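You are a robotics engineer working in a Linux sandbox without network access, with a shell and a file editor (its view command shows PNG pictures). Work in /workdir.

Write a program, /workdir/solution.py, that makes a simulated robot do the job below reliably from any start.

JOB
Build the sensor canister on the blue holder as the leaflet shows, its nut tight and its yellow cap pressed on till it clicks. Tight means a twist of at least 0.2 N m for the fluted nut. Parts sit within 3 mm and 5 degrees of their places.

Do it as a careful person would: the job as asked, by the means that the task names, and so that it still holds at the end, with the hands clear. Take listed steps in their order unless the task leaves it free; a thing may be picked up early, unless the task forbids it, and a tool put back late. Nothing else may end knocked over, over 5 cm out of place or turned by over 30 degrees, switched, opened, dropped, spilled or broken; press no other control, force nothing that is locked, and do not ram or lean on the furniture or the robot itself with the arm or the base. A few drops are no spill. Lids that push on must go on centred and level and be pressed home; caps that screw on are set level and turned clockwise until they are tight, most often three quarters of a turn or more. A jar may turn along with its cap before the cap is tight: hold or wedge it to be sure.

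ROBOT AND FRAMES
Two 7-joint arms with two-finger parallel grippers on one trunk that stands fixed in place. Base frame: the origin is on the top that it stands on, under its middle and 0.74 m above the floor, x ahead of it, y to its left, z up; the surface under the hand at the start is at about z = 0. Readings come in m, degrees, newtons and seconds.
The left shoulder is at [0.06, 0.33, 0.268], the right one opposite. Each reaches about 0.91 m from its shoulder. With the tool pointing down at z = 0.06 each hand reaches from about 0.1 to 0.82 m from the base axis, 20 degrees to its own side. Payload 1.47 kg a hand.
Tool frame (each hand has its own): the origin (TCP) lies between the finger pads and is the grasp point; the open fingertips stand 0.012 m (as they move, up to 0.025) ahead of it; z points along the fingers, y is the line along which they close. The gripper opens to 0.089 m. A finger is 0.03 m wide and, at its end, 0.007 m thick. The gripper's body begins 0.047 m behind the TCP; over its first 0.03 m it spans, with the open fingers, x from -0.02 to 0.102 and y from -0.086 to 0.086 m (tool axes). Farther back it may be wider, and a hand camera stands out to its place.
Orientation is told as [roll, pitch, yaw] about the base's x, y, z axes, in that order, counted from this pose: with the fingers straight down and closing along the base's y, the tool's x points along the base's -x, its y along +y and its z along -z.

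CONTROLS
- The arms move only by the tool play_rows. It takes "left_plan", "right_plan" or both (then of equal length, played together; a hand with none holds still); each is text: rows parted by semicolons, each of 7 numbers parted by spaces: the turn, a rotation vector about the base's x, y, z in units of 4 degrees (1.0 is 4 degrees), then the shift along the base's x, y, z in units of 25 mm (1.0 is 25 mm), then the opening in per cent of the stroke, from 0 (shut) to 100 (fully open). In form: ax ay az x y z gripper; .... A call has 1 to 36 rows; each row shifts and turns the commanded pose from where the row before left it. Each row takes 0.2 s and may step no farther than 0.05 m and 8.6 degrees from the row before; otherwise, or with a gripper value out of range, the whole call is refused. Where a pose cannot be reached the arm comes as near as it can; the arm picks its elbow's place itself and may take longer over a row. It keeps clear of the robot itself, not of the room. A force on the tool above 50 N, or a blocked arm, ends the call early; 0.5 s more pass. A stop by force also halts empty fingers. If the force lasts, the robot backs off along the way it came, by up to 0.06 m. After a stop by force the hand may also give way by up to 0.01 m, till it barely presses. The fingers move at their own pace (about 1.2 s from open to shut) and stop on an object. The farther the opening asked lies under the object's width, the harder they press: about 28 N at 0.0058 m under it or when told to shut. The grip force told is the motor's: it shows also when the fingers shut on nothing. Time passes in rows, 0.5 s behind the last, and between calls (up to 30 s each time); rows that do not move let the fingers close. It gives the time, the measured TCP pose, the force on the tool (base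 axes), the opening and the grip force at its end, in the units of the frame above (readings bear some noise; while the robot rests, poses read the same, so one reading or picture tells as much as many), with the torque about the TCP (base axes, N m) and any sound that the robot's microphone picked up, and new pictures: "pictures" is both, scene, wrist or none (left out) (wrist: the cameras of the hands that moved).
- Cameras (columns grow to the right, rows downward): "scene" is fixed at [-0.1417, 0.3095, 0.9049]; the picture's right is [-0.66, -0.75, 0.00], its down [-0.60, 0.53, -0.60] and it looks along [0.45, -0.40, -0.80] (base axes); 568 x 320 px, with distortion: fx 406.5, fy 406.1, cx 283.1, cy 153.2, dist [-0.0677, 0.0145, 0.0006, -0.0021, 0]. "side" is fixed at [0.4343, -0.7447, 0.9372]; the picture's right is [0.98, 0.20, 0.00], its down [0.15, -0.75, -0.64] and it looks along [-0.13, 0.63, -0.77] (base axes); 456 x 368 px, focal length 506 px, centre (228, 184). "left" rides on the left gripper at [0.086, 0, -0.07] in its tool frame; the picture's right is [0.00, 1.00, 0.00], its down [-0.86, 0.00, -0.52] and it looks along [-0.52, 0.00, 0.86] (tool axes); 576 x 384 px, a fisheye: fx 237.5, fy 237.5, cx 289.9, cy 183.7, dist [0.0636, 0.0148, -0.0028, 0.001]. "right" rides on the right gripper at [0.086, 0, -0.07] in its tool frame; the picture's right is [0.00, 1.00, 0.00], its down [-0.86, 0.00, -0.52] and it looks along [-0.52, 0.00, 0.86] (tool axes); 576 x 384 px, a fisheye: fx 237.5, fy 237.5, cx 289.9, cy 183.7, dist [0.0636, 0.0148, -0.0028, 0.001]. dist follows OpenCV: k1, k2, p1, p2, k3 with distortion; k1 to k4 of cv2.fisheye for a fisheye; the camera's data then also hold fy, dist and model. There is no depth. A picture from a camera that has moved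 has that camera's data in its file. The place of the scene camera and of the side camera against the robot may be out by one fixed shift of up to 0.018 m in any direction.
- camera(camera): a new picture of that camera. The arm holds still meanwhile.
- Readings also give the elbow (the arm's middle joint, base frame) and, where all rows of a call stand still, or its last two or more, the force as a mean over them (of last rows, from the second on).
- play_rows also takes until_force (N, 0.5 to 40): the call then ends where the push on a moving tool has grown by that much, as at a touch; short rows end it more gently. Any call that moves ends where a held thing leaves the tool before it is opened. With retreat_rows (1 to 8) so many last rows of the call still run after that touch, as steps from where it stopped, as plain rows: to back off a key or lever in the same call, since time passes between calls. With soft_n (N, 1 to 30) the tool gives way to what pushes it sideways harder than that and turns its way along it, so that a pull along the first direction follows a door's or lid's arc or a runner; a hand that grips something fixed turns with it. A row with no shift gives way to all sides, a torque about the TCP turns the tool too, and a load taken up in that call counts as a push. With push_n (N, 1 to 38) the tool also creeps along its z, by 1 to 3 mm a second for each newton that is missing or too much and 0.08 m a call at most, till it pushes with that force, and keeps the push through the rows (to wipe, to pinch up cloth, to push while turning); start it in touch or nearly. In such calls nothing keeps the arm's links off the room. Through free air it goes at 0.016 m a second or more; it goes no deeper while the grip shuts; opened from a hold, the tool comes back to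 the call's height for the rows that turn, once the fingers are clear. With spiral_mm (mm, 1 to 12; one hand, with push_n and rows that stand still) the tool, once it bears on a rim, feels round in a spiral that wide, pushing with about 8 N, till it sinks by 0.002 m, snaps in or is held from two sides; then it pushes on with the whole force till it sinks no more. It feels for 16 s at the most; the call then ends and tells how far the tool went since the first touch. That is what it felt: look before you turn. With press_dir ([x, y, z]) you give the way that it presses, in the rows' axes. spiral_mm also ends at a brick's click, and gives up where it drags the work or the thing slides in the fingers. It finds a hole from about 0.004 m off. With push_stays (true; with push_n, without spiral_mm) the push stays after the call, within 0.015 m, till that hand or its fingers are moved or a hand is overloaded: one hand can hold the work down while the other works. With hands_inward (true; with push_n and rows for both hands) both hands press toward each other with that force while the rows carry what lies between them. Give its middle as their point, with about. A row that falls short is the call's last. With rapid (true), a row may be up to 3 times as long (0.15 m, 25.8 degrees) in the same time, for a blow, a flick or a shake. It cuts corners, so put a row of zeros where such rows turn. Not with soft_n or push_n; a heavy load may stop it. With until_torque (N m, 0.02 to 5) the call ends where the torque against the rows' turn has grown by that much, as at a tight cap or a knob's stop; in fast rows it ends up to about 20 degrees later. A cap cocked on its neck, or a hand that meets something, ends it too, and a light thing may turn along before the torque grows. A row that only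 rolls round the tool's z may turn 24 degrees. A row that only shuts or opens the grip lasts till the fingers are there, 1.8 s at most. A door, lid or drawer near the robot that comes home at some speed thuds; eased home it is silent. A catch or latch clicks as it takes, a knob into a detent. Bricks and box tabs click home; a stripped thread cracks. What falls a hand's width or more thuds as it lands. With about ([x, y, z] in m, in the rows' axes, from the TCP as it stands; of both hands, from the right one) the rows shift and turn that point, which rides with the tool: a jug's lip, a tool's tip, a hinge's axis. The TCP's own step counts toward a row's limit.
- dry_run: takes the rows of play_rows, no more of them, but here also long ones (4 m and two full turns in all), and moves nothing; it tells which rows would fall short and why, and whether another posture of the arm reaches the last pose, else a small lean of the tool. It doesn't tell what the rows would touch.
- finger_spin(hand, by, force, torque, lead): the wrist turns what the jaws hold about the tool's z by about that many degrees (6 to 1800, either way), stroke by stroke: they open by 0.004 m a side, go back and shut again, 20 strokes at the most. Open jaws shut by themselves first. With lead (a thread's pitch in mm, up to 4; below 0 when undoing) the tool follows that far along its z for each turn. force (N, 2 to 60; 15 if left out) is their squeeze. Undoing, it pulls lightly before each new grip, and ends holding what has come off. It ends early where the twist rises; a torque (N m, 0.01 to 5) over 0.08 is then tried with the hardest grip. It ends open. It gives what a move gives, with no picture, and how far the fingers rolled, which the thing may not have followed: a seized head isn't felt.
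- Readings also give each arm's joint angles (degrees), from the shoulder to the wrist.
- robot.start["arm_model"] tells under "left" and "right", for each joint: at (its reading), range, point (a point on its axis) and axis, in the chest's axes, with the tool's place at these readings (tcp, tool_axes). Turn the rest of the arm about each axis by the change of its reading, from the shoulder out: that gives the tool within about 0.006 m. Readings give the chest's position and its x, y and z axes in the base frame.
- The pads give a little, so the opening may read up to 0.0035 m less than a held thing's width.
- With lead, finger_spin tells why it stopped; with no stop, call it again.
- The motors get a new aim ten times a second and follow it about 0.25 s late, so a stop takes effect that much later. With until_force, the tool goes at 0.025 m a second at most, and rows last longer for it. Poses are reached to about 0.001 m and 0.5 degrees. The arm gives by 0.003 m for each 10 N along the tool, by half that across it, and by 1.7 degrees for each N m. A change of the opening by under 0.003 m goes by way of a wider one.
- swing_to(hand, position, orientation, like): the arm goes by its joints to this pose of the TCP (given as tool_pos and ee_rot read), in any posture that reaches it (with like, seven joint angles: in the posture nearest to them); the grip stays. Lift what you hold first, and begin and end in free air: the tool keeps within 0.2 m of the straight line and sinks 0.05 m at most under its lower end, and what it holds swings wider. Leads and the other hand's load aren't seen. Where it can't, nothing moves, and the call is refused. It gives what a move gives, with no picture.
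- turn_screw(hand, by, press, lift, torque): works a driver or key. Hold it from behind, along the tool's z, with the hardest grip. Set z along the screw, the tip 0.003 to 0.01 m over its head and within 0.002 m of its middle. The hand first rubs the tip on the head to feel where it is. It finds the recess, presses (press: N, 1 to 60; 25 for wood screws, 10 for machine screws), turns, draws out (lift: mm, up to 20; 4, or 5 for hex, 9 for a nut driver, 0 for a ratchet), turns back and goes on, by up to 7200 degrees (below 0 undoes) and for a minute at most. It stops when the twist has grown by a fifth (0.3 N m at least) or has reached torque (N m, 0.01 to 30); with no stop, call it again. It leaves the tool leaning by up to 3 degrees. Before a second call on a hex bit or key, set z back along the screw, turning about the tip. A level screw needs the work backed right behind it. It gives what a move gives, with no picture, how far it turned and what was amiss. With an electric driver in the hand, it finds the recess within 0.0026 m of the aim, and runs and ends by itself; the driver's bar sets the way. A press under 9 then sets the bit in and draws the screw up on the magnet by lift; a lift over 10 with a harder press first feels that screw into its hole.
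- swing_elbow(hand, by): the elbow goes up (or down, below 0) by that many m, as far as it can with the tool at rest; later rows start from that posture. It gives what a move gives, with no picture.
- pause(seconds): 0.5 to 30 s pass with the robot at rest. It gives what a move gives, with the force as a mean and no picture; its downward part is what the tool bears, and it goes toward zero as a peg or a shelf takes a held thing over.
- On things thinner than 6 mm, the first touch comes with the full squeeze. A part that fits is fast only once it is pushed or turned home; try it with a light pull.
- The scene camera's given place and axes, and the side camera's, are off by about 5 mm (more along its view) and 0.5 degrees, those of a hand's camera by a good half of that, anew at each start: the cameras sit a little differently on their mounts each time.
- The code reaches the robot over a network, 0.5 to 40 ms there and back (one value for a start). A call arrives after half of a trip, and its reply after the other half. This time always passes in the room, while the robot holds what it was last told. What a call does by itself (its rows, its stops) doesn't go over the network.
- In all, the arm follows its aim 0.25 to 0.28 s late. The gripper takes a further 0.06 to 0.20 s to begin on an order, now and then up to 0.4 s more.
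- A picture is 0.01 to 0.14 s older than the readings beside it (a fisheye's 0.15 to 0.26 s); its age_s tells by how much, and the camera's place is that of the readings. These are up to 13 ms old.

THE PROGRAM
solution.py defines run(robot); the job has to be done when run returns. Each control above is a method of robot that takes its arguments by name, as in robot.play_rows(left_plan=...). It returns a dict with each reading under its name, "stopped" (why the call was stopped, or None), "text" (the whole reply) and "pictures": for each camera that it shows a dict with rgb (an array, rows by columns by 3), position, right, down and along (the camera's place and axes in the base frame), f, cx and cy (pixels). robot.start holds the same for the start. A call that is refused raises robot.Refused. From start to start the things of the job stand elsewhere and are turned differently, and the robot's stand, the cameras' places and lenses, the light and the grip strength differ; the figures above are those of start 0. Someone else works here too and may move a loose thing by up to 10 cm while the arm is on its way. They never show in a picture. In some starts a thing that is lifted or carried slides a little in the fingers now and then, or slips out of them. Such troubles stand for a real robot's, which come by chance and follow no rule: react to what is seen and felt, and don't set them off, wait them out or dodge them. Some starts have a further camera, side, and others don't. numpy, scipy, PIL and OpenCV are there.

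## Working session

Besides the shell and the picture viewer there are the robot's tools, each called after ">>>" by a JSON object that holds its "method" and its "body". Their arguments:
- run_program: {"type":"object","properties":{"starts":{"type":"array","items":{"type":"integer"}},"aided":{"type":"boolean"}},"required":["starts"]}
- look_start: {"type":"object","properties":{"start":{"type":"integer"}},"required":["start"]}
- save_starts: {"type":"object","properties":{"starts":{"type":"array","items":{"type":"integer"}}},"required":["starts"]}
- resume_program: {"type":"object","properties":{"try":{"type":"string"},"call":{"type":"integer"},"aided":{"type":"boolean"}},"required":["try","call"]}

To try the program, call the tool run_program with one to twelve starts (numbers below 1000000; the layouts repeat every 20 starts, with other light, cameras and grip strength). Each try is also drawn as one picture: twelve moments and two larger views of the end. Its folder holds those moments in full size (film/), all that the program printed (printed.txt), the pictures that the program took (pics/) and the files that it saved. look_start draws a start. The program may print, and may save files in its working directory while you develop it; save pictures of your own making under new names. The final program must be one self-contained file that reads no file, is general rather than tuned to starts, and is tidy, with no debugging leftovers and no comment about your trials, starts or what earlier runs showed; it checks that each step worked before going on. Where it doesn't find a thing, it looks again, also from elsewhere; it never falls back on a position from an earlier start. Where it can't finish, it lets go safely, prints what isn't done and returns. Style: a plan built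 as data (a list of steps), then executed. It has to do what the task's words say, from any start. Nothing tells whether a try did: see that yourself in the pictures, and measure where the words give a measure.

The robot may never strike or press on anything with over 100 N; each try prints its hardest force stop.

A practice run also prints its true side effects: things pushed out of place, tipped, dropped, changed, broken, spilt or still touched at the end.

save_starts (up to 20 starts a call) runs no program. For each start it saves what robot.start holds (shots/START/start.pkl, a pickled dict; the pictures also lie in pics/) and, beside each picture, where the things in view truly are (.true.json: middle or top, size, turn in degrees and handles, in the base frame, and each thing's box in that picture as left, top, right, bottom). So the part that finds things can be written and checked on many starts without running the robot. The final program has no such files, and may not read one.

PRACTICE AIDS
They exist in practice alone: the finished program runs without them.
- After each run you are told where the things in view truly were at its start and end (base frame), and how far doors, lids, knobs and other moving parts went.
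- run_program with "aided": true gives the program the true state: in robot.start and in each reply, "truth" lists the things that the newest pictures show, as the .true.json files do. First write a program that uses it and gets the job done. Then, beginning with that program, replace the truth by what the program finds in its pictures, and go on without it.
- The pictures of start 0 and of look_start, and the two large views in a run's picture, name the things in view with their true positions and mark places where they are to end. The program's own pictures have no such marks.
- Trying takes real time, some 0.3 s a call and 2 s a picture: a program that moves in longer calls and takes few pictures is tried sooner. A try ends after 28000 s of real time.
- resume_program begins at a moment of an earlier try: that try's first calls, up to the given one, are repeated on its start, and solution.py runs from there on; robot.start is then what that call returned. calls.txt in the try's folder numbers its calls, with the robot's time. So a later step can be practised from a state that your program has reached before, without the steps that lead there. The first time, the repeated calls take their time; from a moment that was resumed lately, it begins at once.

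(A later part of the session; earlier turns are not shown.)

```bash
cd /workdir && cat src/i_job.py
```

```text
# ---------------------------------------------------------------- the job

SURVEY = [(1, 0.47, -0.46, 20), (1, 0.30, -0.58, 15), (0, 0.33, -0.03, 20), (0, 0.32, 0.20, 10),
          (1, 0.47, -0.22, 25), (1, 0.25, -0.10, 10)]
TABLE = vec(-0.03, -0.75), vec(0.75, 0.5)
FOOT_SEAT, STAVE_SEAT, STAVE_CIRCLE = 0.006, 0.018, 0.026
SLOT_TOP, STAVE_TOP, ROD_TOP = FOOT_SEAT + FOOT_TOP, STAVE_SEAT + STAVE.height, FOOT_SEAT + ROD_LENGTH
LOWEST_ON_ROD = 0.100
THREAD_START, NUT_SEAT, CAP_SEAT = 0.141, 0.134, 0.155
NUT_TWIST, NUT_PITCH_MM = 0.32, 1.2
FAST, SLOW = 0.005, 0.0012
ATTEMPTS = 5


def camera_over(arm, point, tilt, swivel=0):
    """The tool's pose that puts the camera at the point, on the side of the arm's base unless swivelled."""
    rotation = attitude(bearing(point - arm.chain.shoulder) + 180 + swivel, tilt)
    return Pose(point - rotation @ CAMERA_MOUNT.p, rotation)


class Job:
    def __init__(self, robot):
        self.robot, self.sounds, self.rounds, readings = robot, [], 0, dict(robot.start)
        self.arms = [Arm(robot, readings, self.sounds, name) for name in ('left', 'right')]
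        self.scene = Scene([arm.chain.shoulder for arm in self.arms])
        self.pilot = Pilot(self.arms, self.scene)

    # ------------------------------------------------------------ looking

    def look_round(self):
        """Pictures of the whole table, from other places each time."""
        shift = about_z(100 * self.rounds) @ vec(0.05 * bool(self.rounds), 0, 0)
        self.rounds += 1
        views = []
        for index, x, y, tilt in SURVEY:
            arm = self.arms[index]
            tool = camera_over(arm, vec(x, y, 0.43) + shift, tilt)
            if self.scene.rack:
                self.pilot.approach(arm, tool)
            else:
                arm.swing(tool, arm.chain.solve(tool))
            views.append(arm.look())
        return views

    def looks_at(self, place):
        """Pictures of a place from three sides, taken as they are asked for."""
        self.rounds += 1
        for azimuth in vec(60, 180, 300) + 40 * self.rounds:
            viewpoint = self.pilot.viewpoint(place, azimuth)
            if viewpoint:
                self.pilot.approach(*viewpoint)
                yield viewpoint[0].look()

    def search(self, kind):
        """Looks for a part about the place where it was lost, or else all over the table."""
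        lost = next((part for part in self.scene.loose if part.kind is kind), None)
        if lost:
            views, region = list(self.looks_at(lost.lost_at)), (lost.lost_at[:2] - 0.2, lost.lost_at[:2] + 0.2)
            self.scene.loose.remove(lost)
        else:
            views, region = self.look_round(), TABLE
        views = [self.scene.screened(view) for view in views]
        usual = find_racked(views, self.scene.rack) if kind is STAVE else find_standing(views, kind, *region)
        found = [(score + 0.2, Part(kind, pose, racked=kind is STAVE)) for score, pose in usual if score > LIKE_ENOUGH]
        found += [(score, Part(kind, pose)) for score, pose in find_fallen(views, kind, *region)]
        for part in self.scene.note_parts(found, [kind]):
            part.tried, part.lost_at = (lost.tried, None) if lost else ([], part.middle)

    def loose_parts(self, kind):
        """The loose parts of this kind whose poses are known, after a search if there are none."""
        for searches in range(4):
            known = [part for part in self.scene.loose if part.kind is kind and part.lost_at is None]
            if known:
                return known
            if searches < 3:
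                self.search(kind)
        raise Trouble(f'the {kind.name} is not to be found')

    def sight(self, part, view, reach):
        """Corrects a loose part's pose from the view, unless the part is hidden there."""
        kind, view = part.kind, self.scene.screened(view, part)
        if part.racked or view.shows(part.pose.world(kind.face())).mean() < 0.6:
            return
        has_yaw = kind in (FOOT, STAVE) or part.pose.lean > 50
        pose = best_pose([view], kind.edges, part.pose, range(-25, 26, 5) if has_yaw else [0], reach, 0.001)
        if presence(view, kind, pose) < 0.45:
            part.lost_at = part.middle
            raise Trouble(f'the {kind.name} is no longer where it was')
        part.pose = pose

    def confirm(self, arm, part):
        """Draws the hand up and looks whether the part is at its pose, if need be from other sides too."""
        def seen_in(view):
            pose = best_pose([view], part.kind.edges, part.pose, [0], 0.001, 0.0005)
            return pose if presence(view, part.kind, pose) > 0.45 else None

        arm.move(raised(arm.aim, TRAVEL_HEIGHTS[0]))
        pose = seen_in(arm.look()) or next(filter(None, map(seen_in, self.looks_at(part.pose.p))), None)
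        if not pose:
            raise Trouble(f'the {part.kind.name} is not seen in its place')
        return pose

    # ------------------------------------------------------------ handling

    def take(self, part, grasp):
        """Brings the open hand onto the part, looking at it on the way, and shuts it."""
        arm, part.pose, hand = grasp.arm, grasp.part_pose, grasp.part_pose.inverse() @ grasp.tool
        hover = np.vstack(part.blocks())[:, 2].max() + 0.02 - grasp.tool.world(hand_skin(0, 0.01))[:, 2].min()
        part.tried.append(grasp)
        self.pilot.approach(arm, grasp.tool, grasp.opening)
        self.sight(part, arm.look(), 0.007)
        arm.move((part.pose @ hand).shifted(UP * hover))
        if part.kind is not FOOT:
            self.sight(part, arm.look(), 0.002)
        tool = part.pose @ hand
        if arm.feel((tool.shifted(UP * (hover - 0.008)), 0.003), (tool.shifted(UP * 0.003), FAST), (tool, SLOW)):
            if arm.tool.p[2] > tool.p[2] + 0.003:
                part.lost_at = None if len(part.tried) % 2 else part.middle
                raise Trouble(f'the fingers met something beside the {part.kind.name}')
            arm.move(arm.aim.shifted(UP * 0.0015))
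        arm.set_fingers(0)
        if not part.kind.width - 0.0035 < arm.gap < (STAVE_WIDTH if part.kind is STAVE else part.kind.width) + 0.002:
            arm.set_fingers(grasp.opening)
            part.lost_at = part.middle
            raise Trouble(f'the fingers missed the {part.kind.name}')
        arm.hold(part)
        return arm

    def fetch(self, kind):
        """Picks up a part of this kind. Returns the arm that holds it."""
        part = self.loose_parts(kind)[0]
        try:
            grasp = self.pilot.grasp(part)
        except Trouble:
            part.lost_at = part.middle
            raise
        return self.take(part, grasp)

    def carry(self, arm, pose, lift):
        """Brings the held part to so far above the pose."""
        tool = arm.placing(pose, lift)
        self.pilot.approach(arm, tool)
        if arm.aim.p[2] > tool.p[2] + 0.01:
            arm.move(tool)

    @staticmethod
    def lower(arm, floor, openings=()):
        """Lowers the held part till it touches, slowly at these heights. Returns how far above the floor it ends."""
        legs = []
        start = lowest = (arm.aim @ arm.load.grip).p[2]
        for level in (*openings, floor):
            for height, step in ((level + 0.005, FAST), (level - 0.003, SLOW)):
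                if height < lowest:
                    legs.append((arm.aim.shifted(UP * (height - start)), step))
                    lowest = height
        arm.feel(*legs, force=5)
        return arm.load_pose.p[2] - floor

    def insert(self, arm, floor, openings, slack=0.005):
        """Lowers the held part through openings at these heights to the floor, feeling round where it bears on a rim."""
        for chances in range(len(openings), -1, -1):
            if self.lower(arm, floor, openings) < slack:
                return
            if chances:
                arm.feel_round()
        raise Trouble(f'the {arm.load.kind.name} does not go into its place')

    def put_down(self, arm):
        """Stands the held part on the bare table."""
        part, spot = arm.load, self.pilot.free_spot(arm)
        self.carry(arm, spot, 0.015)
        self.lower(arm, 0)
        arm.release(0.014)
        part.pose, part.racked = spot, False
        arm.move(raised(arm.aim, TRAVEL_HEIGHTS[0]))

    @contextmanager
    def building_in(self, arm, seat, room=0.010):
        """After the enclosed moves, lets the held part go and counts it as built in once it is seen at its seat."""
        part = arm.load
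        try:
            yield
            arm.release(room)
        except Slip:
            if flat_distance(part.lost_at, seat.p) > 0.02:
                raise
        part.pose, part.lost_at = seat, seat.p
        seen_at = self.confirm(arm, part)
        part.pose, part.lost_at = seen_at if part.kind is FOOT else seat, None
        self.scene.loose.remove(part)
        self.scene.built.append(part)

    def on_rod(self, height, yaw=0):
        return Pose.upright(*self.scene.built[0].pose.p[:2], height, yaw)

    def hand_over_rod(self, arm, tip_height, opening, swivel=0):
        """Brings the upright hand a little above the pose with its fingertips at this height. Returns that pose."""
        place = self.on_rod(tip_height + tip_reach(opening)).p
        tool = Pose(place, attitude(bearing(place - arm.chain.shoulder) + 180 + swivel))
        self.pilot.approach(arm, tool, opening)
        arm.move(tool.shifted(UP * 0.025))
        return tool

    # ------------------------------------------------------------ steps

    def survey(self):
        scene = self.scene
        scene.forget()
        views = self.look_round()
        for arm in self.arms:
            sight_fingers([view for view in views if view.lens is arm.lens])
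        holder = find_holder(views)
        rack = holder and find_rack(views, holder)
        if not rack:
            raise Trouble('the holder or the rack is not to be seen')
        scene.set_fixtures(*calibrate(views, [(holder_edges, holder), (rack_edges, rack)]), views)
        open_views = [scene.screened(view) for view in views]
        parts = scene.note_parts([(score, Part(kind, pose)) for kind in ROUND_KINDS
                                  for score, pose in find_standing(open_views, kind, *TABLE)], ROUND_KINDS + [DISC])
        scene.map_clutter(views)
        for arm, swivel in product(self.arms[::-1], (75, -75)):
            self.pilot.approach(arm, camera_over(arm, scene.holder.p + UP * 0.3, 0, swivel))
            views.append(arm.look())
        marks = [part for part in parts if part.kind is not FOOT]
        holder, rack, *poses = calibrate(views, [(holder_edges, scene.holder), (rack_edges, scene.rack)]
                                         + [(part.kind.edges, part.pose) for part in marks])
        scene.set_fixtures(holder, rack, views)
        for part, pose in zip(marks, poses):
            part.pose = pose

    def set_foot(self):
        arm, scene = self.fetch(FOOT), self.scene
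        seats = [scene.holder @ Pose.upright(0, 0, FOOT_SEAT, yaw) for yaw in range(0, 360, 60)]
        seat = self.pilot.best_seat(arm, seats, scene.space())
        with self.building_in(arm, seat, 0.018):
            self.carry(arm, seat, 0.026)
            view = arm.look()
            arm.load.grip = view.tool.inverse() @ best_pose([view], FOOT.edges, arm.load_pose, range(-30, 30, 5), 0.005, 0.001)
            arm.move(arm.placing(seat, 0.02))
            self.insert(arm, FOOT_SEAT, [HOLDER_TOP])

    def thread_on(self, kind, height, *further_openings):
        arm, floor = self.fetch(kind), max(height, LOWEST_ON_ROD)
        self.sounds.clear()
        space = self.scene.space(self.scene.built, clutter=False)
        yaw = self.pilot.best_seat(arm, [self.on_rod(floor, yaw) for yaw in YAWS], space).yaw
        with self.building_in(arm, self.on_rod(height, yaw)):
            self.carry(arm, self.on_rod(ROD_TOP, yaw), 0.028)
            self.insert(arm, floor, [ROD_TOP, *further_openings])

    def set_stave(self):
        if self.loose_parts(STAVE)[0].pose.lean > 12:
            self.put_down(self.fetch(STAVE))
        foot = self.scene.built[0].pose
        slots = [foot @ Pose.upright(0, 0, STAVE_SEAT - FOOT_SEAT, yaw) @ Pose.upright(STAVE_CIRCLE, 0) for yaw in range(0, 360, 60)]
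        free = [slot for slot in slots if all(flat_distance(slot.p, part.pose.p) > 0.01 for part in self.scene.built)]
        stave, grasp, seat = self.pilot.grasp_stave(self.loose_parts(STAVE), free)
        arm, outside = self.take(stave, grasp), seat @ Pose.upright(0.004, 0)
        with self.building_in(arm, seat, 0.005):
            self.pilot.approach(arm, arm.placing(outside, STAVE.height + 0.01))
            view = arm.look()
            stave.grip = view.tool.inverse() @ fit_held_stave(view, arm.load_pose)
            arm.move(arm.placing(outside, STAVE.height + 0.01))
            arm.feel((arm.placing(outside, 0.04), FAST), (arm.placing(seat, 0.028), 0.003))
            self.insert(arm, STAVE_SEAT, [SLOT_TOP], 0.007)

    def tighten_nut(self):
        arm, nut = self.pilot.active, self.scene.built[-1]
        tool = self.hand_over_rod(arm, NUT_SEAT + 0.0085, NUT.width + 0.008, 160)
        if arm.feel((tool, FAST)):
            raise Trouble('the fingers met something beside the nut')
        stroke = [tool.turned(-UP * angle, tool.p) for angle in np.linspace(0, 320, 15)]
        for _ in range(8):
            arm.set_fingers(0)
            snug = not arm.play(stroke[1:], until_torque=0.1)
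            arm.set_fingers(NUT.width + 0.008)
            if snug:
                break
            arm.play(stroke[-2::-1])
        arm.move(Pose(tool.p, arm.aim.R))
        arm.play(arm.way_to(stroke[7], 0.01))
        twist = arm.spin(NUT_TWIST, NUT_PITCH_MM)
        arm.set_fingers(NUT.width + 0.012)
        if twist < 0.7 * NUT_TWIST:
            raise Trouble('the nut is not tight')
        nut.pose = self.on_rod(NUT_SEAT)
        self.confirm(arm, nut)

    def press_cap(self):
        arm, cap = self.pilot.active, self.scene.built[-1]
        for force in (14, 22, 30):
            if not self.heard_click():
                tool = self.hand_over_rod(arm, CAP_SEAT + CAP.height, 0.0)
                arm.feel((tool.shifted(UP * 0.008), FAST), (tool.shifted(-UP * 0.014), SLOW), force=force)
        if not self.heard_click():
            raise Trouble('the cap has not clicked')
        self.confirm(arm, cap)

    def heard_click(self):
        return any('snap' in sound or 'click' in sound for sound in self.sounds)

    def free_hands(self, height=TRAVEL_HEIGHTS[0]):
        """Puts down whatever is held and draws both hands up."""
        for arm in self.arms:
            if arm.load:
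                self.put_down(arm)
            if arm.aim.p[2] < height - 0.005:
                arm.move(raised(arm.aim, height))

    # ------------------------------------------------------------ running

    def carry_out(self, step):
        """Tries a step, each time with empty hands. Returns whether it worked."""
        for _ in range(ATTEMPTS):
            try:
                self.free_hands()
                step.action(self, *step.arguments)
                return True
            except (Trouble, self.robot.Refused) as trouble:
                print(f'{step.title}: {trouble}')
        return False

    def let_go(self):
        """Frees the hands; what finds no place on the table is lowered till it rests where it is."""
        with suppress(Trouble, self.robot.Refused):
            self.free_hands()
        for arm in self.arms:
            with suppress(Trouble, self.robot.Refused):
                if arm.load:
                    self.lower(arm, 0)
                    arm.release()
                arm.move(raised(arm.aim, TRAVEL_HEIGHTS[2]))


Step = namedtuple('Step', 'title action arguments', defaults=[()])

PLAN = [
    Step('find the holder, the rack and the parts', Job.survey),
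    Step('set the foot into the holder', Job.set_foot),
    Step('thread on the first ballast disc', Job.thread_on, (DISC, 0.034)),
    Step('thread on the second ballast disc', Job.thread_on, (DISC, 0.046)),
    Step('thread on the spacer', Job.thread_on, (SPACER, 0.058)),
    Step('thread on the battery', Job.thread_on, (BATTERY, 0.068)),
    Step('thread on the logger board', Job.thread_on, (BOARD, 0.082)),
    *(Step(f'set stave {number}, pads outward', Job.set_stave) for number in range(1, 7)),
    Step('put the lid on', Job.thread_on, (LID, 0.111, STAVE_TOP)),
    Step('put the nut on', Job.thread_on, (NUT, THREAD_START)),
    Step('tighten the nut', Job.tighten_nut),
    Step('put the cap on', Job.thread_on, (CAP, CAP_SEAT + 0.001)),
    Step('press the cap till it clicks', Job.press_cap),
    Step('stand clear', Job.free_hands, (TRAVEL_HEIGHTS[2],)),
]


def run(robot):
    job = Job(robot)
    for index, step in enumerate(PLAN):
        if not job.carry_out(step):
            job.let_go()
            print('Not done: ' + '; '.join(rest.title for rest in PLAN[index:]))
            return
    print('The canister is built.')
```

```bash
cd /workdir && cat src/h_pilot.py tmp/hooks.py
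```

```text
# ---------------------------------------------------------------- planning moves

TRAVEL_HEIGHTS = (0.22, 0.25, 0.29, 0.33, 0.38, 0.43)
YAWS = range(0, 360, 15)
TILTS = (0, -8, 8, -16, 16, -24, 24, -32, 32)
NOTHING = np.array([[0, 0, 9.0, 0]])
Grasp = namedtuple('Grasp', 'arm tool opening part_pose')


def raised(pose, height):
    return pose.shifted(UP * max(0.0, height - pose.p[2]))


def levels_above(pose):
    return [raised(pose, height) for height in sorted({max(height, pose.p[2]) for height in TRAVEL_HEIGHTS})]


def top_pinches(kind, pose):
    """Ways to pinch a standing round part: their cost, and the tool's pose with the fingers' lower corners low."""
    room = kind.height - kind.pinch
    for tilt, offset in product(TILTS, (0,) if kind is FOOT else (0, -0.007, 0.007, -0.010, 0.010)):
        rise = (0.015 + np.sign(tilt) * offset) * np.sin(np.radians(abs(tilt)))
        if room - rise < 0.004:
            continue
        cost = 0.6 * (tilt != 0) + abs(tilt) / 16 + (offset / 0.01) ** 2 + rise / room + 3 * (room - rise < 0.005)
        depth = 0.015 * (kind is FOOT and tilt != 0)
        for yaw in YAWS:
            rotation = attitude(yaw, tilt)
            place = UP * (kind.pinch + rise + depth) - rotation @ vec(offset, 0, tip_reach(kind.width) - depth)
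            yield cost, pose @ Pose(place, rotation)


def side_pinches(kind, pose, width):
    """Ways to pinch a fallen part across its axis such that the hand can set it upright."""
    slides = {0.015: 0, 0.005: 0.3, 0.026: 0.8} if kind.height > 0.05 else {0.015: 0, 0.005: 1}
    for side, tilt, slide, depth in product((0, 180), TILTS, slides, (0.010, 0.007, 0.0045, 0.0023, 0.0013, -0.001)):
        rotation = attitude(bearing(pose.R[:, 2]) + side, tilt)
        final_tilt = tilt + (pose.lean if side else -pose.lean)
        bite = depth + 0.008 * np.sin(np.radians(abs(tilt)))
        if -35 < final_tilt < (94 if kind is STAVE else 100) and bite > 0.001:
            place = pose.world(UP * (kind.pinch + slide)) - rotation @ vec(0, 0, tip_reach(width) - depth)
            yield 0.002 / bite + abs(tilt) / 16 + abs(final_tilt) / 90 + slides[slide], Pose(place, rotation)


def pinches(part, width):
    """Ways to pinch a part: their cost, the tool's pose, and the part's pose, for a lying stave from either end."""
    kind, pose = part.kind, part.pose
    if kind is not STAVE and pose.lean < 50:
        return [(cost, tool, pose) for cost, tool in top_pinches(kind, pose)]
    ends = [pose, pose @ Pose(UP * kind.height, turn([180, 0, 0]))] if kind is STAVE and pose.lean > 60 else [pose]
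    return [(cost, tool, end) for end in ends for cost, tool in side_pinches(kind, end, width)]


def stave_grip(side):
    """A stave's pose in the tool's frame: held by a top corner with the hand leaning 30 degrees along its width."""
    rotation = attitude(90 * side, -30).T
    up, outward = rotation[:, 2], -side * rotation[:, 1]
    corner = vec(0.015, 0, tip_reach(STAVE.width))
    return Pose(corner + up * (0.014 - STAVE.height) - outward * 0.0046, rotation)


def repetition(part, arm, tool):
    """The cost of a grasp that is like those that have failed on this part."""
    return sum(0.7 + 2 * (np.linalg.norm(turn_between(grasp.tool.R, tool.R)) < 25)
               for grasp in part.tried if grasp.arm is arm)


class Pilot:
    """Chooses postures and ways that keep both arms off the room and off each other."""

    def __init__(self, arms, scene):
        self.arms, self.scene, self.active = arms, scene, arms[-1]

    def other(self, arm):
        return self.arms[1 - self.arms.index(arm)]

    # ------------------------------------------------------------ choosing poses

    def posture(self, arm, tool, space):
        """Joint angles that reach the pose with the links in the clear, or None."""
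        joints = arm.chain.solve(tool)
        x, y, _ = self.other(arm).chain.shoulder
        post = np.array([(x, y, z, 0.07) for z in np.arange(0.05, 0.55, 0.05)])
        return joints if joints is not None and space.clears_links(arm.chain.links(joints)[1], post) else None

    def strain(self, arm, joints):
        """The cost of a stretched or folded elbow and of a hand that is near the other arm's column."""
        tool, points, _ = arm.chain.forward(joints)
        hand = np.vstack([points[[4, 6]], tool.world([[0, 0, -0.1], [0, 0, 0], [0.09, 0, -0.085]])])
        distances = np.hypot(flat_distance(hand, self.other(arm).chain.shoulder), (hand[:, 2] - 0.3).clip(0))
        nearness = (vec(0.23, 0.23, 0.23, 0.20, 0.19) - distances).max()
        return max(0, abs(joints[3] - 125) - 40) / 40 + max(0, nearness) / 0.012

    def choose(self, options, space):
        """The best option (cost, arm, tool poses, anything) that is in reach, or None.

        To the cost come a change of arms, long swings and strained postures."""
        best, lowest, postures = None, np.inf, {}
        for option in sorted(options, key=lambda option: option[0]):
            cost, arm, tools = option[:3]
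            cost, before = cost + 0.5 * (arm is not self.active), arm.joints
            for tool in tools:
                key = arm.name, tool.p.tobytes(), tool.R.tobytes()
                if cost < lowest - 0.1 and key not in postures:
                    postures[key] = self.posture(arm, tool, space)
                joints = postures.get(key)
                if joints is None:
                    break
                cost, before = cost + self.strain(arm, joints) + np.abs(joints - before).max() / 500, joints
            else:
                if cost < lowest:
                    best, lowest = option, cost
        return best

    @staticmethod
    def squeeze(space, tool, width):
        """The cost of the hand's nearness to things at this pose and the opening to use there, or None."""
        fit = None
        for cost, room, margin in ((2.5, 0.008, 0.003), (0.7, 0.012, 0.006), (0, 0.014, 0.012)):
            if not space.clears_hand(tool, width + room, margin):
                break
            fit = cost, width + room
        return fit

    def grasp(self, part):
        """The best grasp for a round part, or for a stave that has fallen."""
        width = STAVE_WIDTH if part.kind is STAVE else part.kind.width
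        for clutter in (True, False):
            space, options = self.scene.space([part], clutter), []
            for cost, tool, pose in pinches(part, width):
                fit = self.squeeze(space, tool, width)
                sight = np.linspace(part.middle + UP * 0.015, (tool @ CAMERA_MOUNT).p + UP * 0.03, 30)
                cost += 0.8 * (not space.clears(sight, 0.008))
                options += [(cost + fit[0] + repetition(part, arm, tool), arm, [tool, raised(tool, TRAVEL_HEIGHTS[1])], fit[1], pose)
                            for arm in self.arms if fit and 0.1 < flat_distance(tool.p, arm.chain.shoulder) < 0.78]
            best = self.choose(options, space)
            if best:
                return Grasp(best[1], best[2][0], *best[3:])
        raise Trouble(f'no hand can get at the {part.kind.name}')

    def grasp_stave(self, staves, seats):
        """The farthest standing stave that can be brought to one of the seats, the grasp for it and that seat."""
        def order(stave):
            return len(stave.tried), -min(flat_distance(stave.pose.p, arm.chain.shoulder) for arm in self.arms)

        for stave in sorted(staves, key=order):
            space, options = self.scene.space([stave], clutter=False), []
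            for side in (1, -1):
                tool = stave.pose @ stave_grip(side).inverse()
                fit = self.squeeze(space, tool, STAVE.width + 0.015)
                for arm, seat in product(self.arms, seats if fit else ()):
                    placed = seat @ stave_grip(side).inverse()
                    tools = [tool, raised(tool, TRAVEL_HEIGHTS[1]), placed, raised(placed, TRAVEL_HEIGHTS[2])]
                    options.append((fit[0] + repetition(stave, arm, tool), arm, tools, fit[1], seat))
            best = self.choose(options, space)
            if best:
                return stave, Grasp(best[1], best[2][0], best[3], stave.pose), best[4]
        raise Trouble('no hand can get at a stave')

    def best_seat(self, arm, seats, space, margin=0.003):
        """Of these poses for the held part, the one that the arm reaches best."""
        options = [(0, arm, [tool, raised(tool, TRAVEL_HEIGHTS[2])], seat) for seat in seats
                   for tool in [arm.placing(seat)] if space.clears_hand(tool, arm.gap + 0.01, margin)]
        best = self.choose(options, space)
        if not best:
            raise Trouble(f'the {arm.load.kind.name} cannot be set down in this grip')
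        return best[3]

    def free_spot(self, arm):
        """A pose for the held part on the bare table, a hand's length from the holder."""
        space = self.scene.space()
        spots = [spot for spot in grid(np.arange(0.2, 0.56, 0.04), np.arange(-0.56, 0.4, 0.04), [0.0]).reshape(-1, 3)
                 if space.clears(spot[None] + UP * MM, 0.05)]
        spots.sort(key=lambda spot: abs(flat_distance(spot, self.scene.holder.p) - 0.2) + 0.3 * flat_distance(spot, arm.chain.shoulder))
        for first in range(0, len(spots), 10):
            with suppress(Trouble):
                poses = [Pose.upright(*spot, yaw) for spot in spots[first:first + 10] for yaw in YAWS[::2]]
                return self.best_seat(arm, poses, space, 0.012)
        raise Trouble(f'there is no room to put the {arm.load.kind.name} down')

    def viewpoint(self, place, azimuth):
        """An arm and the tool's pose for a look down on the place from about this side, or None."""
        space, options = self.scene.space(), []
        stands = (0, 0.04, 0.24), (0.6, -0.02, 0.27), (0.8, 0.04, 0.34), (1.6, -0.1, 0.34)
        for arm, swivel, (cost, aside, height) in product(self.arms, (0, -25, 25), stands):
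            tool = Pose(vec(*place[:2], height) + about_z(azimuth + swivel) @ vec(aside, 0, 0), attitude(azimuth + swivel + 180))
            if space.clears_hand(tool, arm.gap, 0.03):
                options.append((cost + abs(swivel) / 80, arm, [tool]))
        best = self.choose(options, space)
        return best and (best[1], best[2][0])

    # ------------------------------------------------------------ getting there

    @staticmethod
    def sweep(arm, first, last, space, avoid):
        """The balls that the arm sweeps between two postures, or None if it would come too near something."""
        hand = hand_skin(round(max(arm.gap, arm.opening) / MM), 0.012)
        if arm.load:
            hand = np.vstack([hand, arm.load.grip.world(np.vstack(arm.load.kind.blocks()))])
        count = int(np.abs((last - first) * (2, 2, 1, 2, 1, 1, 0.5)).max() / 4) + 2
        swept, off = [], False
        for index, joints in enumerate(np.linspace(first, last, count)):
            tool, balls = arm.chain.links(joints)
            margin = 0.02 if 5 < index < count - 6 else 0.004
            clear = space.clears_links(balls, avoid)
            if off and not clear or not space.clears(tool.world(hand) - UP * (0.023 - margin), margin):
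                return None
            off |= clear
            swept.append(balls)
        return np.vstack(swept) if off else None

    def way(self, arm, goal, space, avoid=NOTHING):
        """The lowest swing from above the hand to above goal: both ends, the last joints and the balls swept."""
        starts = [(pose, arm.chain.solve(pose, arm.joints)) for pose in levels_above(arm.aim)]
        ends = [(pose, arm.chain.solve(pose)) for pose in levels_above(goal)]
        for (start, first), (end, last) in sorted(product(starts, ends), key=lambda pair: sum(e[0].p[2] ** 2 for e in pair)):
            swept = None if first is None or last is None else self.sweep(arm, first, last, space, avoid)
            if swept is not None:
                return start, end, last, swept
        return None

    @staticmethod
    def follow(arm, start, end, joints):
        if start.p[2] > arm.aim.p[2] + 0.002:
            arm.move(start)
        arm.swing(end, joints)

    def parks(self, arm, space):
        """Roomy poses round the arm's own base, each with its joint angles."""
        for azimuth, radius in product(range(-75, 76, 15), (0.27, 0.34, 0.42)):
            tool = Pose(arm.chain.shoulder * (1, 1, 0) + about_z(azimuth) @ vec(radius, 0, 0.3), attitude(azimuth + 180))
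            joints = self.posture(arm, tool, space)
            if joints is not None and space.clears_hand(tool, arm.gap, 0.02):
                yield tool, joints

    def make_way(self, arm, needed, space):
        """Parks the arm away from the balls that the other one needs, unless it is so already."""
        def room(joints):
            balls = arm.chain.links(joints)[1][3:]
            return (np.linalg.norm(balls[:, None, :3] - needed[:, :3], axis=-1) - balls[:, 3:] - needed[:, 3]).min()

        if room(arm.joints) > 0.085:
            return
        other = self.other(arm)
        for tool, joints in sorted(self.parks(arm, space), key=lambda park: -room(park[1])):
            if 0 < room(arm.joints) > room(joints) - 0.005:
                return
            way = self.way(arm, tool, space, other.chain.links(other.joints)[1])
            if way:
                return self.follow(arm, *way[:3])
        raise Trouble(f'the {arm.name} arm cannot make way')

    def approach(self, arm, goal, opening=None, detour=True):
        """Brings the hand to a free pose straight above goal; empty fingers take the opening on the way."""
        if opening is not None:
            arm.opening = opening
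            if abs(arm.gap - opening) > 0.015:
                arm.play([arm.aim])
        space, final = self.scene.space(), arm.chain.solve(goal)
        way = final is not None and self.way(arm, goal, space)
        if not way and final is not None and detour:
            halfway = (arm.joints + final) / 2
            stops = sorted(self.parks(arm, space), key=lambda park: np.abs(park[1] - halfway)[0] / 400 - park[1][3] / 100)
            for tool, joints in stops:
                if self.sweep(arm, joints, arm.chain.solve(raised(goal, tool.p[2]), final), space, NOTHING) is not None:
                    self.approach(arm, tool, detour=False)
                    return self.approach(arm, goal, detour=False)
        if not way:
            raise Trouble(f'the {arm.name} arm finds no way')
        self.make_way(self.other(arm), np.vstack([way[3], arm.chain.links(final)[1]]), space)
        self.follow(arm, *way[:3])
        self.active = arm


# ---- dev hooks
import sys as _sys, pickle as _pk, time as _tm
_LOG = open('log.txt', 'w', buffering=1); _T0 = _tm.time(); _N = [0]; _JOB = []; _STEP = ['']
def _log(*a): print(*a, file=_LOG)
def _where():
    f = _sys._getframe(2); names = []
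    while f and f.f_code.co_name != 'run':
        if f.f_code.co_name not in ('play', 'call', '_look', 'look', '_step', '_w', '_take', '_carry', 'carry_out', '_round', '__exit__', 'building_in', 'follow', 'fetch', 'thread_on', 'set_stave'): names.append(f.f_code.co_name)
        f = f.f_back
    return '/'.join(names[::-1])
def _r(v, k=1000, n=1): return ' '.join('%.*f' % (n, x * k) for x in np.ravel(v))
_call0 = Arm.call
def _call(self, control, goal, **kw):
    try: return _call0(self, control, goal, **kw)
    except self.robot.Refused as e: _log('REFUSED', _where(), e); raise
    finally:
        R = self.readings; t = self.tool; _N[0] += 1
        extra = [x for x in R['text'].split('\n') if x and not x.startswith(('left_', 'right_', 'chest', 't:', 'left joints', 'right joints', 'truth'))]
        _log(f"#{_N[0]} t{R['t']:.1f} w{_tm.time() - _T0:.0f} {self.name[0]} {_where()} p {_r(t.p)} err {_r(t.p - goal.p)} | {_r(turn_between(goal.R, t.R), 1)} F {_r(self.read('force'), 1)} Tz {self.read('torque')[2]:.2f} gap {self.gap * 1000:.1f} J {_r(self.joints, 1, 0)}", *[x[:260] for x in extra])
Arm.call = _call
_look0 = Arm.look
def _look(self):
    v = _look0(self); R = self.readings; job = _JOB[0]; sc = job.scene
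    P = lambda p: p and (p.p, p.R)
    d = dict(rgb=cv2.imencode('.png', R['pictures'][self.name]['rgb'])[1], hand=self.name, tool=P(v.tool), gap=v.gap, error=self.lens.error, truth=R.get('truth'), where=_where(), step=_STEP[0],
             lens={k: R['pictures'][self.name][k] for k in ('f', 'fy', 'cx', 'cy', 'dist')}, load=self.load and (self.load.kind.name, P(self.load.grip)),
             holder=P(sc.holder), rack=P(sc.rack), leaflet=P(sc.leaflet), loose=[(p.kind.name, P(p.pose)) for p in sc.loose], built=[(p.kind.name, P(p.pose)) for p in sc.built], lost=[p.lost_at for p in sc.loose], held=[p.grip is not None for p in sc.loose])
    _pk.dump(d, open('v%03d.pkl' % _N[0], 'wb'))
    if self.load and R.get('truth'):
        mid = (v.tool @ self.load.grip).world(UP * {'foot': 0.0785, 'stave': 0.05}.get(self.load.kind.name, getattr(self.load.kind, 'height', 0) / 2))
        t = min(R['truth'], key=lambda t: np.linalg.norm(mid - t['centre']))
        _log('   held', t['name'], 'truth-belief (tool axes)', _r((t['centre'] - mid) @ v.tool.R), 'tilt', t.get('tilt'), 'yaw', t.get('yaw'), round((v.tool @ self.load.grip).yaw, 1))
    return v
Arm.look = _look
_init0 = Job.__init__
def _init(self, robot): _init0(self, robot); _JOB.append(self)
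Job.__init__ = _init
def _wrap(step):
    def _step(job, *a):
        _STEP[0] = step.title; _log('==', step.title, 'cpu %.0f' % _tm.process_time())
        try: return step.action(job, *a)
        except BaseException as e: _log('!!', repr(e)); raise
        finally:
            if step.action is Job.survey:
                sc = job.scene; np.savez_compressed('maps.npz', clutter=sc.clutter, fixtures=sc.fixtures)
                _log('   mounts', *[_r(a.lens.error, 1, 2) + ' |' for a in job.arms], 'holder', sc.holder and (_r(sc.holder.p), round(sc.holder.yaw, 2)), [(p.kind.name, _r(p.pose.p[:2])) for p in sc.loose])
    return step._replace(action=_step)
PLAN[:] = [_wrap(s) for s in PLAN]
def _trace(name):
    f = globals()[name]
    def _w(*a, **k):
        r = f(*a, **k)
        if True: _log('   ', name, _where(), np.round(r, 2) if not isinstance(r, Pose) else (_r(r.p), round(r.yaw, 1)))
        return r
    globals()[name] = _w
for _n in ('presence',): _trace(_n)
_note0 = Scene.note_parts
def _note(self, cands, kinds):
    out = _note0(self, cands, kinds)
    if len(kinds) == 1:
        T = _JOB[0].arms[0].readings.get('truth') or []
        _log('   cands', [(round(float(s), 2), _r(p.middle, n=0), round(p.pose.lean)) for s, p in sorted(cands, key=lambda c: -c[0])[:4]])
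        for p in out:
            _log('   FOUND', p.kind.name, _r(p.middle), 'lean %.1f' % p.pose.lean, 'x', _r(p.pose.R[:, 0], 1, 2), 'z', _r(p.pose.R[:, 2], 1, 2), T and [(t['name'], t['centre'], t['tilt'], t['yaw']) for t in [min(T, key=lambda t: np.linalg.norm(p.middle - t['centre']))]])
    return out
Scene.note_parts = _note
_take0 = Job.take
def _take(self, part, grasp):
    _log('   GRASP', part.kind.name, grasp.arm.name, 'tilt %.0f' % np.degrees(np.arcsin(grasp.tool.R[2, 0])), 'open %.0f' % (grasp.opening * 1000), 'at', _r(part.middle), 'lean %.0f' % part.pose.lean)
    return _take0(self, part, grasp)
Job.take = _take
_fhs0 = fit_held_stave
def fit_held_stave(view, pose):
    out = _fhs0(view, pose); _log('   stave fit', _r(pose.local(out.p), n=2)); return out
_carry0 = Job.carry_out
def _carry(self, step):
    ok = _carry0(self, step)
    if not ok or step is PLAN[-1]: print('sim %.0f' % self.arms[0].readings['t'], 'spirals', _N[1:])
    return ok
Job.carry_out = _carry
_round0 = Arm.feel_round
def _round(self): _N.append(self.load.kind.name[-4:]); _round0(self)
Arm.feel_round = _round
```

```bash
cd /workdir && cat runs/022_start13/printed.txt; sed -n '/== set the foot/,$p' runs/022_start13/log.txt | cut -c1-260 | head -70
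```

```text
set the foot into the holder: the foot is not seen in its place
set the foot into the holder: the foot is not to be found
set the foot into the holder: the foot is not to be found
set the foot into the holder: the foot is not to be found
set the foot into the holder: the foot is no longer where it was
sim 494 spirals []
Not done: set the foot into the holder; thread on the first ballast disc; thread on the second ballast disc; thread on the spacer; thread on the battery; thread on the logger board; set stave 1, pads outward; set stave 2, pads outward; set stave 3, pads outward; set stave 4, pads outward; set stave 5, pads outward; set stave 6, pads outward; put the lid on; put the nut on; tighten the nut; put the cap on; press the cap till it clicks; stand clear
== set the foot into the holder cpu 24
   GRASP foot left tilt 0 open 22 at 253.1 76.7 18.0 lean 0
#22 t61.6 w122 l set_foot/take/approach p 323.3 -45.3 229.6 err 0.2 0.4 -0.4 | 0.1 0.2 0.1 F -0.4 0.7 -0.7 Tz -0.03 gap 22.0 J 59 -2 -4 119 -0 63 -85
#23 t63.2 w124 l set_foot/take/approach/swing p 252.5 76.9 219.9 err -0.6 0.2 -0.1 | -0.2 -0.1 -0.0 F -0.7 -0.4 -0.5 Tz 0.03 gap 22.0 J 52 -30 1 146 0 64 -78
#24 t64.0 w126 l set_foot/take p 252.7 76.5 219.9 err -0.4 -0.2 -0.1 | -0.1 -0.0 -0.1 F 0.4 -1.0 0.6 Tz -0.03 gap 22.0 J 52 -30 1 146 0 64 -78
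    presence set_foot/take/sight 0.92
#25 t65.1 w128 l set_foot/take/move p 252.3 77.4 202.0 err -0.5 1.2 0.3 | -0.1 0.1 -0.1 F -0.1 -0.6 0.7 Tz 0.00 gap 22.0 J 52 -29 1 148 0 60 -80
#26 t69.5 w131 l set_foot/take/feel p 252.2 77.0 129.3 err -0.6 0.8 -0.8 | -0.1 0.1 -0.1 F -0.8 -0.2 -0.7 Tz -0.01 gap 22.0 J 52 -21 1 156 0 46 -80
#27 t70.8 w132 l set_foot/take/set_fingers p 252.3 76.9 129.3 err -0.5 0.7 -0.8 | -0.1 -0.0 -0.1 F 0.9 0.0 -0.1 Tz -0.02 gap 8.1 J 52 -21 1 156 0 46 -80
#28 t72.4 w135 l set_foot/carry/approach/move p 253.3 76.9 218.7 err 0.5 0.7 -1.3 | -0.1 0.1 0.0 F 0.0 -0.3 -2.3 Tz 0.02 gap 8.1 J 52 -30 1 146 0 64 -80
#29 t75.0 w138 l set_foot/carry/approach/swing/_call/release/set_fingers p 257.3 -100.5 220.3 err 0.0 -0.4 0.3 | -0.1 0.1 0.0 F -1.1 -0.6 -0.7 Tz -0.02 gap 18.1 J 61 1 4 117 0 62 -115
#30 t75.0 w138 l set_foot/carry/approach/swing p 257.3 -100.5 220.3 err 0.0 -0.4 0.3 | -0.1 0.1 0.0 F -1.1 -0.6 -0.7 Tz -0.02 gap 18.1 J 61 1 4 117 0 62 -115
#31 t75.8 w139 l set_foot/confirm/move p 257.3 -100.5 220.3 err 0.0 -0.4 0.3 | -0.1 0.1 0.0 F 0.5 0.1 0.8 Tz -0.01 gap 18.1 J 61 1 4 117 0 62 -115
#32 t76.5 w141 l set_foot/confirm p 257.3 -100.5 220.3 err 0.0 -0.4 0.3 | -0.1 0.1 0.0 F 0.2 -0.5 0.5 Tz 0.00 gap 18.1 J 61 1 4 117 0 62 -115
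    presence set_foot/confirm/seen_in 0.01
#33 t78.3 w143 l set_foot/confirm/looks_at/approach/swing p 226.2 -74.9 240.0 err -0.2 -0.5 0.0 | 0.1 0.1 -0.2 F 1.1 -0.3 0.4 Tz 0.01 gap 18.1 J 62 -6 5 122 1 64 -153
#34 t79.0 w145 l set_foot/confirm/looks_at p 226.5 -75.0 240.1 err 0.1 -0.6 0.1 | 0.1 0.1 0.0 F -1.4 0.3 -0.3 Tz 0.00 gap 18.1 J 62 -6 5 122 1 65 -153
    presence set_foot/confirm/seen_in 0.03
#35 t82.4 w148 l set_foot/confirm/looks_at/approach/swing p 250.7 -139.7 239.7 err 0.6 -0.2 -0.3 | -0.1 0.0 0.1 F 0.2 -0.3 0.2 Tz -0.01 gap 18.1 J 60 7 8 107 -1 66 -31
#36 t83.2 w151 l set_foot/confirm/looks_at p 250.7 -139.5 239.5 err 0.6 0.0 -0.5 | -0.1 0.0 -0.0 F -0.5 0.7 0.2 Tz 0.02 gap 18.1 J 60 7 8 107 -1 66 -31
    presence set_foot/confirm/seen_in 0.0
#37 t86.4 w154 l set_foot/confirm/looks_at/approach/swing p 294.9 -86.4 239.9 err 0.2 0.0 -0.1 | 0.0 0.0 0.0 F 0.2 0.1 0.2 Tz 0.02 gap 18.1 J 57 1 4 114 -0 65 81
#38 t87.2 w157 l set_foot/confirm/looks_at p 294.8 -86.6 239.9 err 0.1 -0.2 -0.1 | 0.0 0.0 -0.1 F -0.1 0.5 -0.2 Tz -0.01 gap 18.1 J 57 1 4 114 -0 65 80
    presence set_foot/confirm/seen_in -0.02
!! Trouble('the foot is not seen in its place')
== set the foot into the holder cpu 26
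#39 t92.0 w161 l set_foot/loose_parts/search/looks_at/approach/swing p 216.6 -99.8 239.4 err -0.5 0.3 -0.6 | -0.2 -0.1 -0.0 F 0.3 -0.2 -0.4 Tz -0.01 gap 18.1 J 59 -3 11 118 1 64 -110
#40 t92.7 w164 l set_foot/loose_parts/search/looks_at p 216.8 -99.9 239.5 err -0.3 0.2 -0.5 | -0.2 -0.1 0.1 F -0.5 -0.3 0.8 Tz -0.02 gap 18.1 J 59 -3 11 118 1 64 -110
#41 t96.0 w167 l set_foot/loose_parts/search/looks_at/approach/swing p 277.5 -134.4 240.2 err 0.4 0.4 0.2 | -0.0 0.2 -0.1 F 0.1 0.5 0.1 Tz 0.00 gap 18.1 J 63 8 2 105 -0 67 5
#42 t96.7 w169 l set_foot/loose_parts/search/looks_at p 277.3 -134.3 240.0 err 0.2 0.5 0.0 | -0.0 0.2 -0.1 F 0.2 -0.2 -1.1 Tz 0.00 gap 18.1 J 63 8 2 106 -0 67 5
#43 t100.0 w172 l set_foot/loose_parts/search/looks_at/approach/swing p 277.1 -65.7 240.4 err 0.0 -0.2 0.4 | -0.1 -0.1 -0.1 F 0.5 -0.4 0.3 Tz 0.01 gap 18.1 J 60 -4 1 119 0 64 121
#44 t100.7 w175 l set_foot/loose_parts/search/looks_at p 277.1 -65.8 240.3 err 0.0 -0.3 0.3 | -0.1 -0.1 -0.2 F -0.2 0.1 -1.7 Tz -0.01 gap 18.1 J 60 -4 1 119 0 64 121
   cands [(0.24, '325 -248 38', 106), (0.23, '184 -277 89', 105), (0.23, '325 -243 44', 100), (0.23, '187 -272 87', 107)]
#45 t132.0 w286 r set_foot/loose_parts/search/look_round/approach/swing p 442.4 -482.7 334.2 err 0.2 -0.4 -0.6 | 0.1 0.4 0.1 F 0.1 0.1 -0.3 Tz -0.03 gap 88.6 J -21 -28 -1 133 -0 56 0
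#46 t132.7 w289 r set_foot/loose_parts/search/look_round p 442.2 -482.6 334.3 err 0.0 -0.3 -0.5 | 0.1 0.1 0.0 F -0.4 0.1 -0.5 Tz 0.03 gap 88.6 J -21 -29 -1 133 -0 56 0
#47 t134.2 w290 r set_foot/loose_parts/search/look_round/approach/swing p 281.4 -575.1 340.1 err -0.0 0.0 -0.0 | -0.0 -0.3 -0.3 F 0.9 -0.4 -0.1 Tz -0.02 gap 88.6 J -48 -42 0 139 0 68 0
#48 t134.9 w293 r set_foot/loose_parts/search/look_round p 281.1 -574.9 340.2 err -0.3 0.2 0.1 | 0.0 0.0 -0.2 F 1.4 -0.5 0.1 Tz 0.03 gap 88.6 J -48 -42 0 138 0 68 0
#49 t138.2 w296 l set_foot/loose_parts/search/look_round/approach/swing p 321.1 -27.8 335.1 err -0.3 -0.4 0.3 | 0.1 -0.1 0.2 F 0.4 1.3 -0.9 Tz 0.01 gap 18.1 J 54 -22 0 128 0 54 0
#50 t138.9 w298 l set_foot/loose_parts/search/look_round p 321.1 -27.8 335.0 err -0.3 -0.4 0.2 | 0.0 0.0 0.1 F 0.0 0.0 0.5 Tz 0.01 gap 18.1 J 54 -22 0 128 0 54 0
#51 t140.4 w300 l set_foot/loose_parts/search/look_round/approach/swing p 283.0 194.5 346.7 err -0.0 0.1 0.6 | -0.2 -0.1 -0.0 F 0.0 -0.4 1.0 Tz -0.02 gap 18.1 J 31 -52 0 140 0 81 -0
#52 t141.2 w302 l set_foot/loose_parts/search/look_round p 283.2 194.5 346.6 err 0.2 0.1 0.5 | -0.0 0.1 0.1 F 0.5 0.1 0.7 Tz 0.00 gap 18.1 J 31 -52 0 140 0 81 -0
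#53 t143.2 w303 r set_foot/loose_parts/search/look_round/approach/swing p 447.2 -270.5 330.6 err -0.0 0.1 0.4 | -0.1 -0.0 -0.2 F -0.5 -0.1 0.1 Tz 0.00 gap 88.6 J 8 -37 0 141 0 50 0
#54 t143.9 w306 r set_foot/loose_parts/search/look_round p 447.1 -270.5 330.4 err -0.1 0.1 0.2 | 0.1 0.0 -0.2 F 0.5 0.1 -0.2 Tz -0.03 gap 88.6 J 9 -37 0 141 0 50 0
#55 t145.6 w308 r set_foot/loose_parts/search/look_round/approach/swing p 219.9 -190.5 346.6 err -0.3 0.4 0.5 | -0.0 -0.3 0.1 F -1.0 0.0 0.7 Tz 0.00 gap 88.6 J 41 -62 0 144 0 88 -0
#56 t146.3 w310 r set_foot/loose_parts/search/look_round p 220.1 -190.5 346.5 err -0.1 0.4 0.4 | -0.1 0.1 0.0 F 0.3 -0.6 -0.4 Tz 0.03 gap 88.6 J 41 -62 0 144 0 88 -0
   cands [(0.34, '651 -446 30', 110), (0.28, '66 278 36', 101), (0.26, '67 277 37', 91), (0.25, '640 403 12', 87)]
#57 t178.1 w454 r set_foot/loose_parts/search/look_round/approach/swing p 452.3 -415.6 334.9 err -0.4 0.1 0.1 | 0.1 -0.1 0.2 F 0.7 0.3 0.4 Tz 0.01 gap 88.6 J -12 -31 -0 135 -0 56 -0
#58 t178.9 w460 r set_foot/loose_parts/search/look_round p 452.2 -415.6 334.9 err -0.5 0.1 0.1 | -0.1 -0.3 0.2 F 0.0 0.3 -0.7 Tz -0.01 gap 88.6 J -12 -31 -0 135 -0 56 -0
#59 t180.3 w463 r set_foot/loose_parts/search/look_round/approach/swing p 286.8 -508.0 339.9 err -0.3 -0.2 -0.2 | -0.0 -0.2 -0.0 F -0.8 0.4 -1.0 Tz 0.00 gap 88.6 J -37 -51 -1 143 -1 73 1
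#60 t181.1 w467 r set_foot/loose_parts/search/look_round p 286.9 -508.0 339.9 err -0.2 -0.2 -0.2 | -0.1 -0.1 0.0 F 0.4 0.7 0.5 Tz 0.01 gap 88.6 J -37 -51 -1 143 -1 73 1
#61 t182.4 w469 l set_foot/loose_parts/search/look_round/approach/swing p 329.3 43.0 334.7 err -0.1 -0.6 -0.1 | 0.3 -0.0 -0.1 F 0.0 -0.5 -0.4 Tz 0.01 gap 18.1 J 45 -32 1 136 1 57 -1
#62 t183.2 w473 l set_foot/loose_parts/search/look_round p 329.2 43.4 334.6 err -0.2 -0.2 -0.2 | 0.1 -0.1 0.0 F 0.6 -0.5 -0.5 Tz -0.03 gap 18.1 J 45 -33 1 136 1 57 -1
#63 t184.8 w475 l set_foot/loose_parts/search/look_round/approach/swing p 289.1 254.9 346.1 err -0.3 0.2 -0.0 | -0.2 0.1 -0.2 F 0.3 -0.1 0.5 Tz 0.02 gap 18.1 J 18 -56 0 142 0 84 -1
#64 t185.5 w477 l set_foot/loose_parts/search/look_round p 289.2 254.9 346.0 err -0.2 0.2 -0.1 | -0.1 0.1 -0.3 F 0.2 0.8 -0.6 Tz 0.00 gap 18.1 J 18 -56 0 142 0 84 -1
#65 t187.6 w480 r set_foot/loose_parts/search/look_round/approach/swing p 462.7 -202.2 330.1 err 0.5 0.3 -0.1 | 0.0 -0.0 -0.2 F -1.6 -0.5 -0.1 Tz 0.02 gap 88.6 J 17 -30 0 137 0 48 0
#66 t188.3 w482 r set_foot/loose_parts/search/look_round p 462.5 -202.6 330.1 err 0.3 -0.1 -0.1 | 0.0 -0.1 -0.3 F -0.5 -0.1 0.8 Tz -0.02 gap 88.6 J 17 -30 0 137 0 48 0
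#67 t189.8 w486 r set_foot/loose_parts/search/look_round/approach/swing p 240.8 -122.5 346.3 err 0.1 0.1 0.2 | -0.0 -0.4 -0.0 F 0.1 0.7 0.1 Tz 0.03 gap 88.6 J 48 -49 1 139 0 80 -0
#68 t190.6 w490 r set_foot/loose_parts/search/look_round p 240.8 -122.5 345.9 err 0.1 0.1 -0.2 | -0.1 -0.1 -0.1 F 0.4 -0.2 0.3 Tz 0.01 gap 88.6 J 48 -49 0 139 0 80 -0
   cands [(0.29, '217 -710 57', 100), (0.26, '68 282 33', 100), (0.26, '656 444 -6', 90), (0.25, '66 284 32', 105)]
!! Trouble('the foot is not to be found')
== set the foot into the holder cpu 253
#69 t222.6 w595 r set_foot/loose_parts/search/look_round/approach/swing p 376.8 -413.5 334.7 err 0.1 -0.1 -0.1 | 0.2 0.0 -0.1 F 0.2 -0.3 -0.9 Tz 0.01 gap 88.6 J -14 -47 -0 144 -0 63 0
#70 t223.3 w601 r set_foot/loose_parts/search/look_round p 376.8 -413.1 334.8 err 0.1 0.3 -0.0 | 0.1 0.1 -0.0 F 0.6 -0.8 -0.5 Tz -0.04 gap 88.6 J -14 -47 -0 144 -0 63 0
#71 t224.8 w604 r set_foot/loose_parts/search/look_round/approach/swing p 216.6 -500.3 339.9 err -1.0 -0.1 -0.2 | -0.2 -0.3 -0.1 F -0.3 -0.2 -0.1 Tz 0.03 gap 88.6 J -46 -64 -1 148 -1 81 1
#72 t225.6 w608 r set_foot/loose_parts/search/look_round p 217.1 -500.3 340.0 err -0.5 -0.1 -0.1 | -0.2 -0.1 0.1 F 0.0 -0.4 -0.6 Tz 0.03 gap 88.6 J -46 -64 -1 148 -1 81 1
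#73 t227.2 w612 l set_foot/loose_parts/search/look_round/approach/swing p 258.7 48.2 335.0 err -0.2 -0.4 0.2 | 0.2 0.1 0.2 F -0.5 -0.1 -0.4 Tz -0.03 gap 18.1 J 53 -43 1 142 1 61 -1
#74 t227.9 w616 l set_foot/loose_parts/search/look_round p 258.9 48.7 335.0 err 0.0 0.1 0.2 | 0.0 0.1 0.1 F -0.9 -0.1 0.0 Tz 0.00 gap 18.1 J 53 -43 1 142 1 61 -1
#75 t229.5 w618 l set_foot/loose_parts/search/look_round/approach/swing p 215.3 262.1 346.4 err -0.0 0.7 0.3 | -0.3 -0.1 0.1 F -0.2 -0.5 0.6 Tz 0.04 gap 18.1 J 24 -71 -0 146 -0 95 0
#76 t230.2 w623 l set_foot/loose_parts/search/look_round p 215.5 261.7 346.2 err 0.2 0.3 0.1 | 0.0 0.0 0.1 F 0.4 0.2 0.3 Tz -0.03 gap 18.1 J 24 -71 -0 146 -0 95 0
#77 t232.5 w627 r set_foot/loose_parts/search/look_round/approach/swing p 386.4 -204.1 329.9 err -0.1 1.0 -0.3 | -0.4 -0.0 0.1 F 0.1 -0.4 -0.1 Tz 0.01 gap 88.6 J 20 -46 1 147 0 54 -0
```

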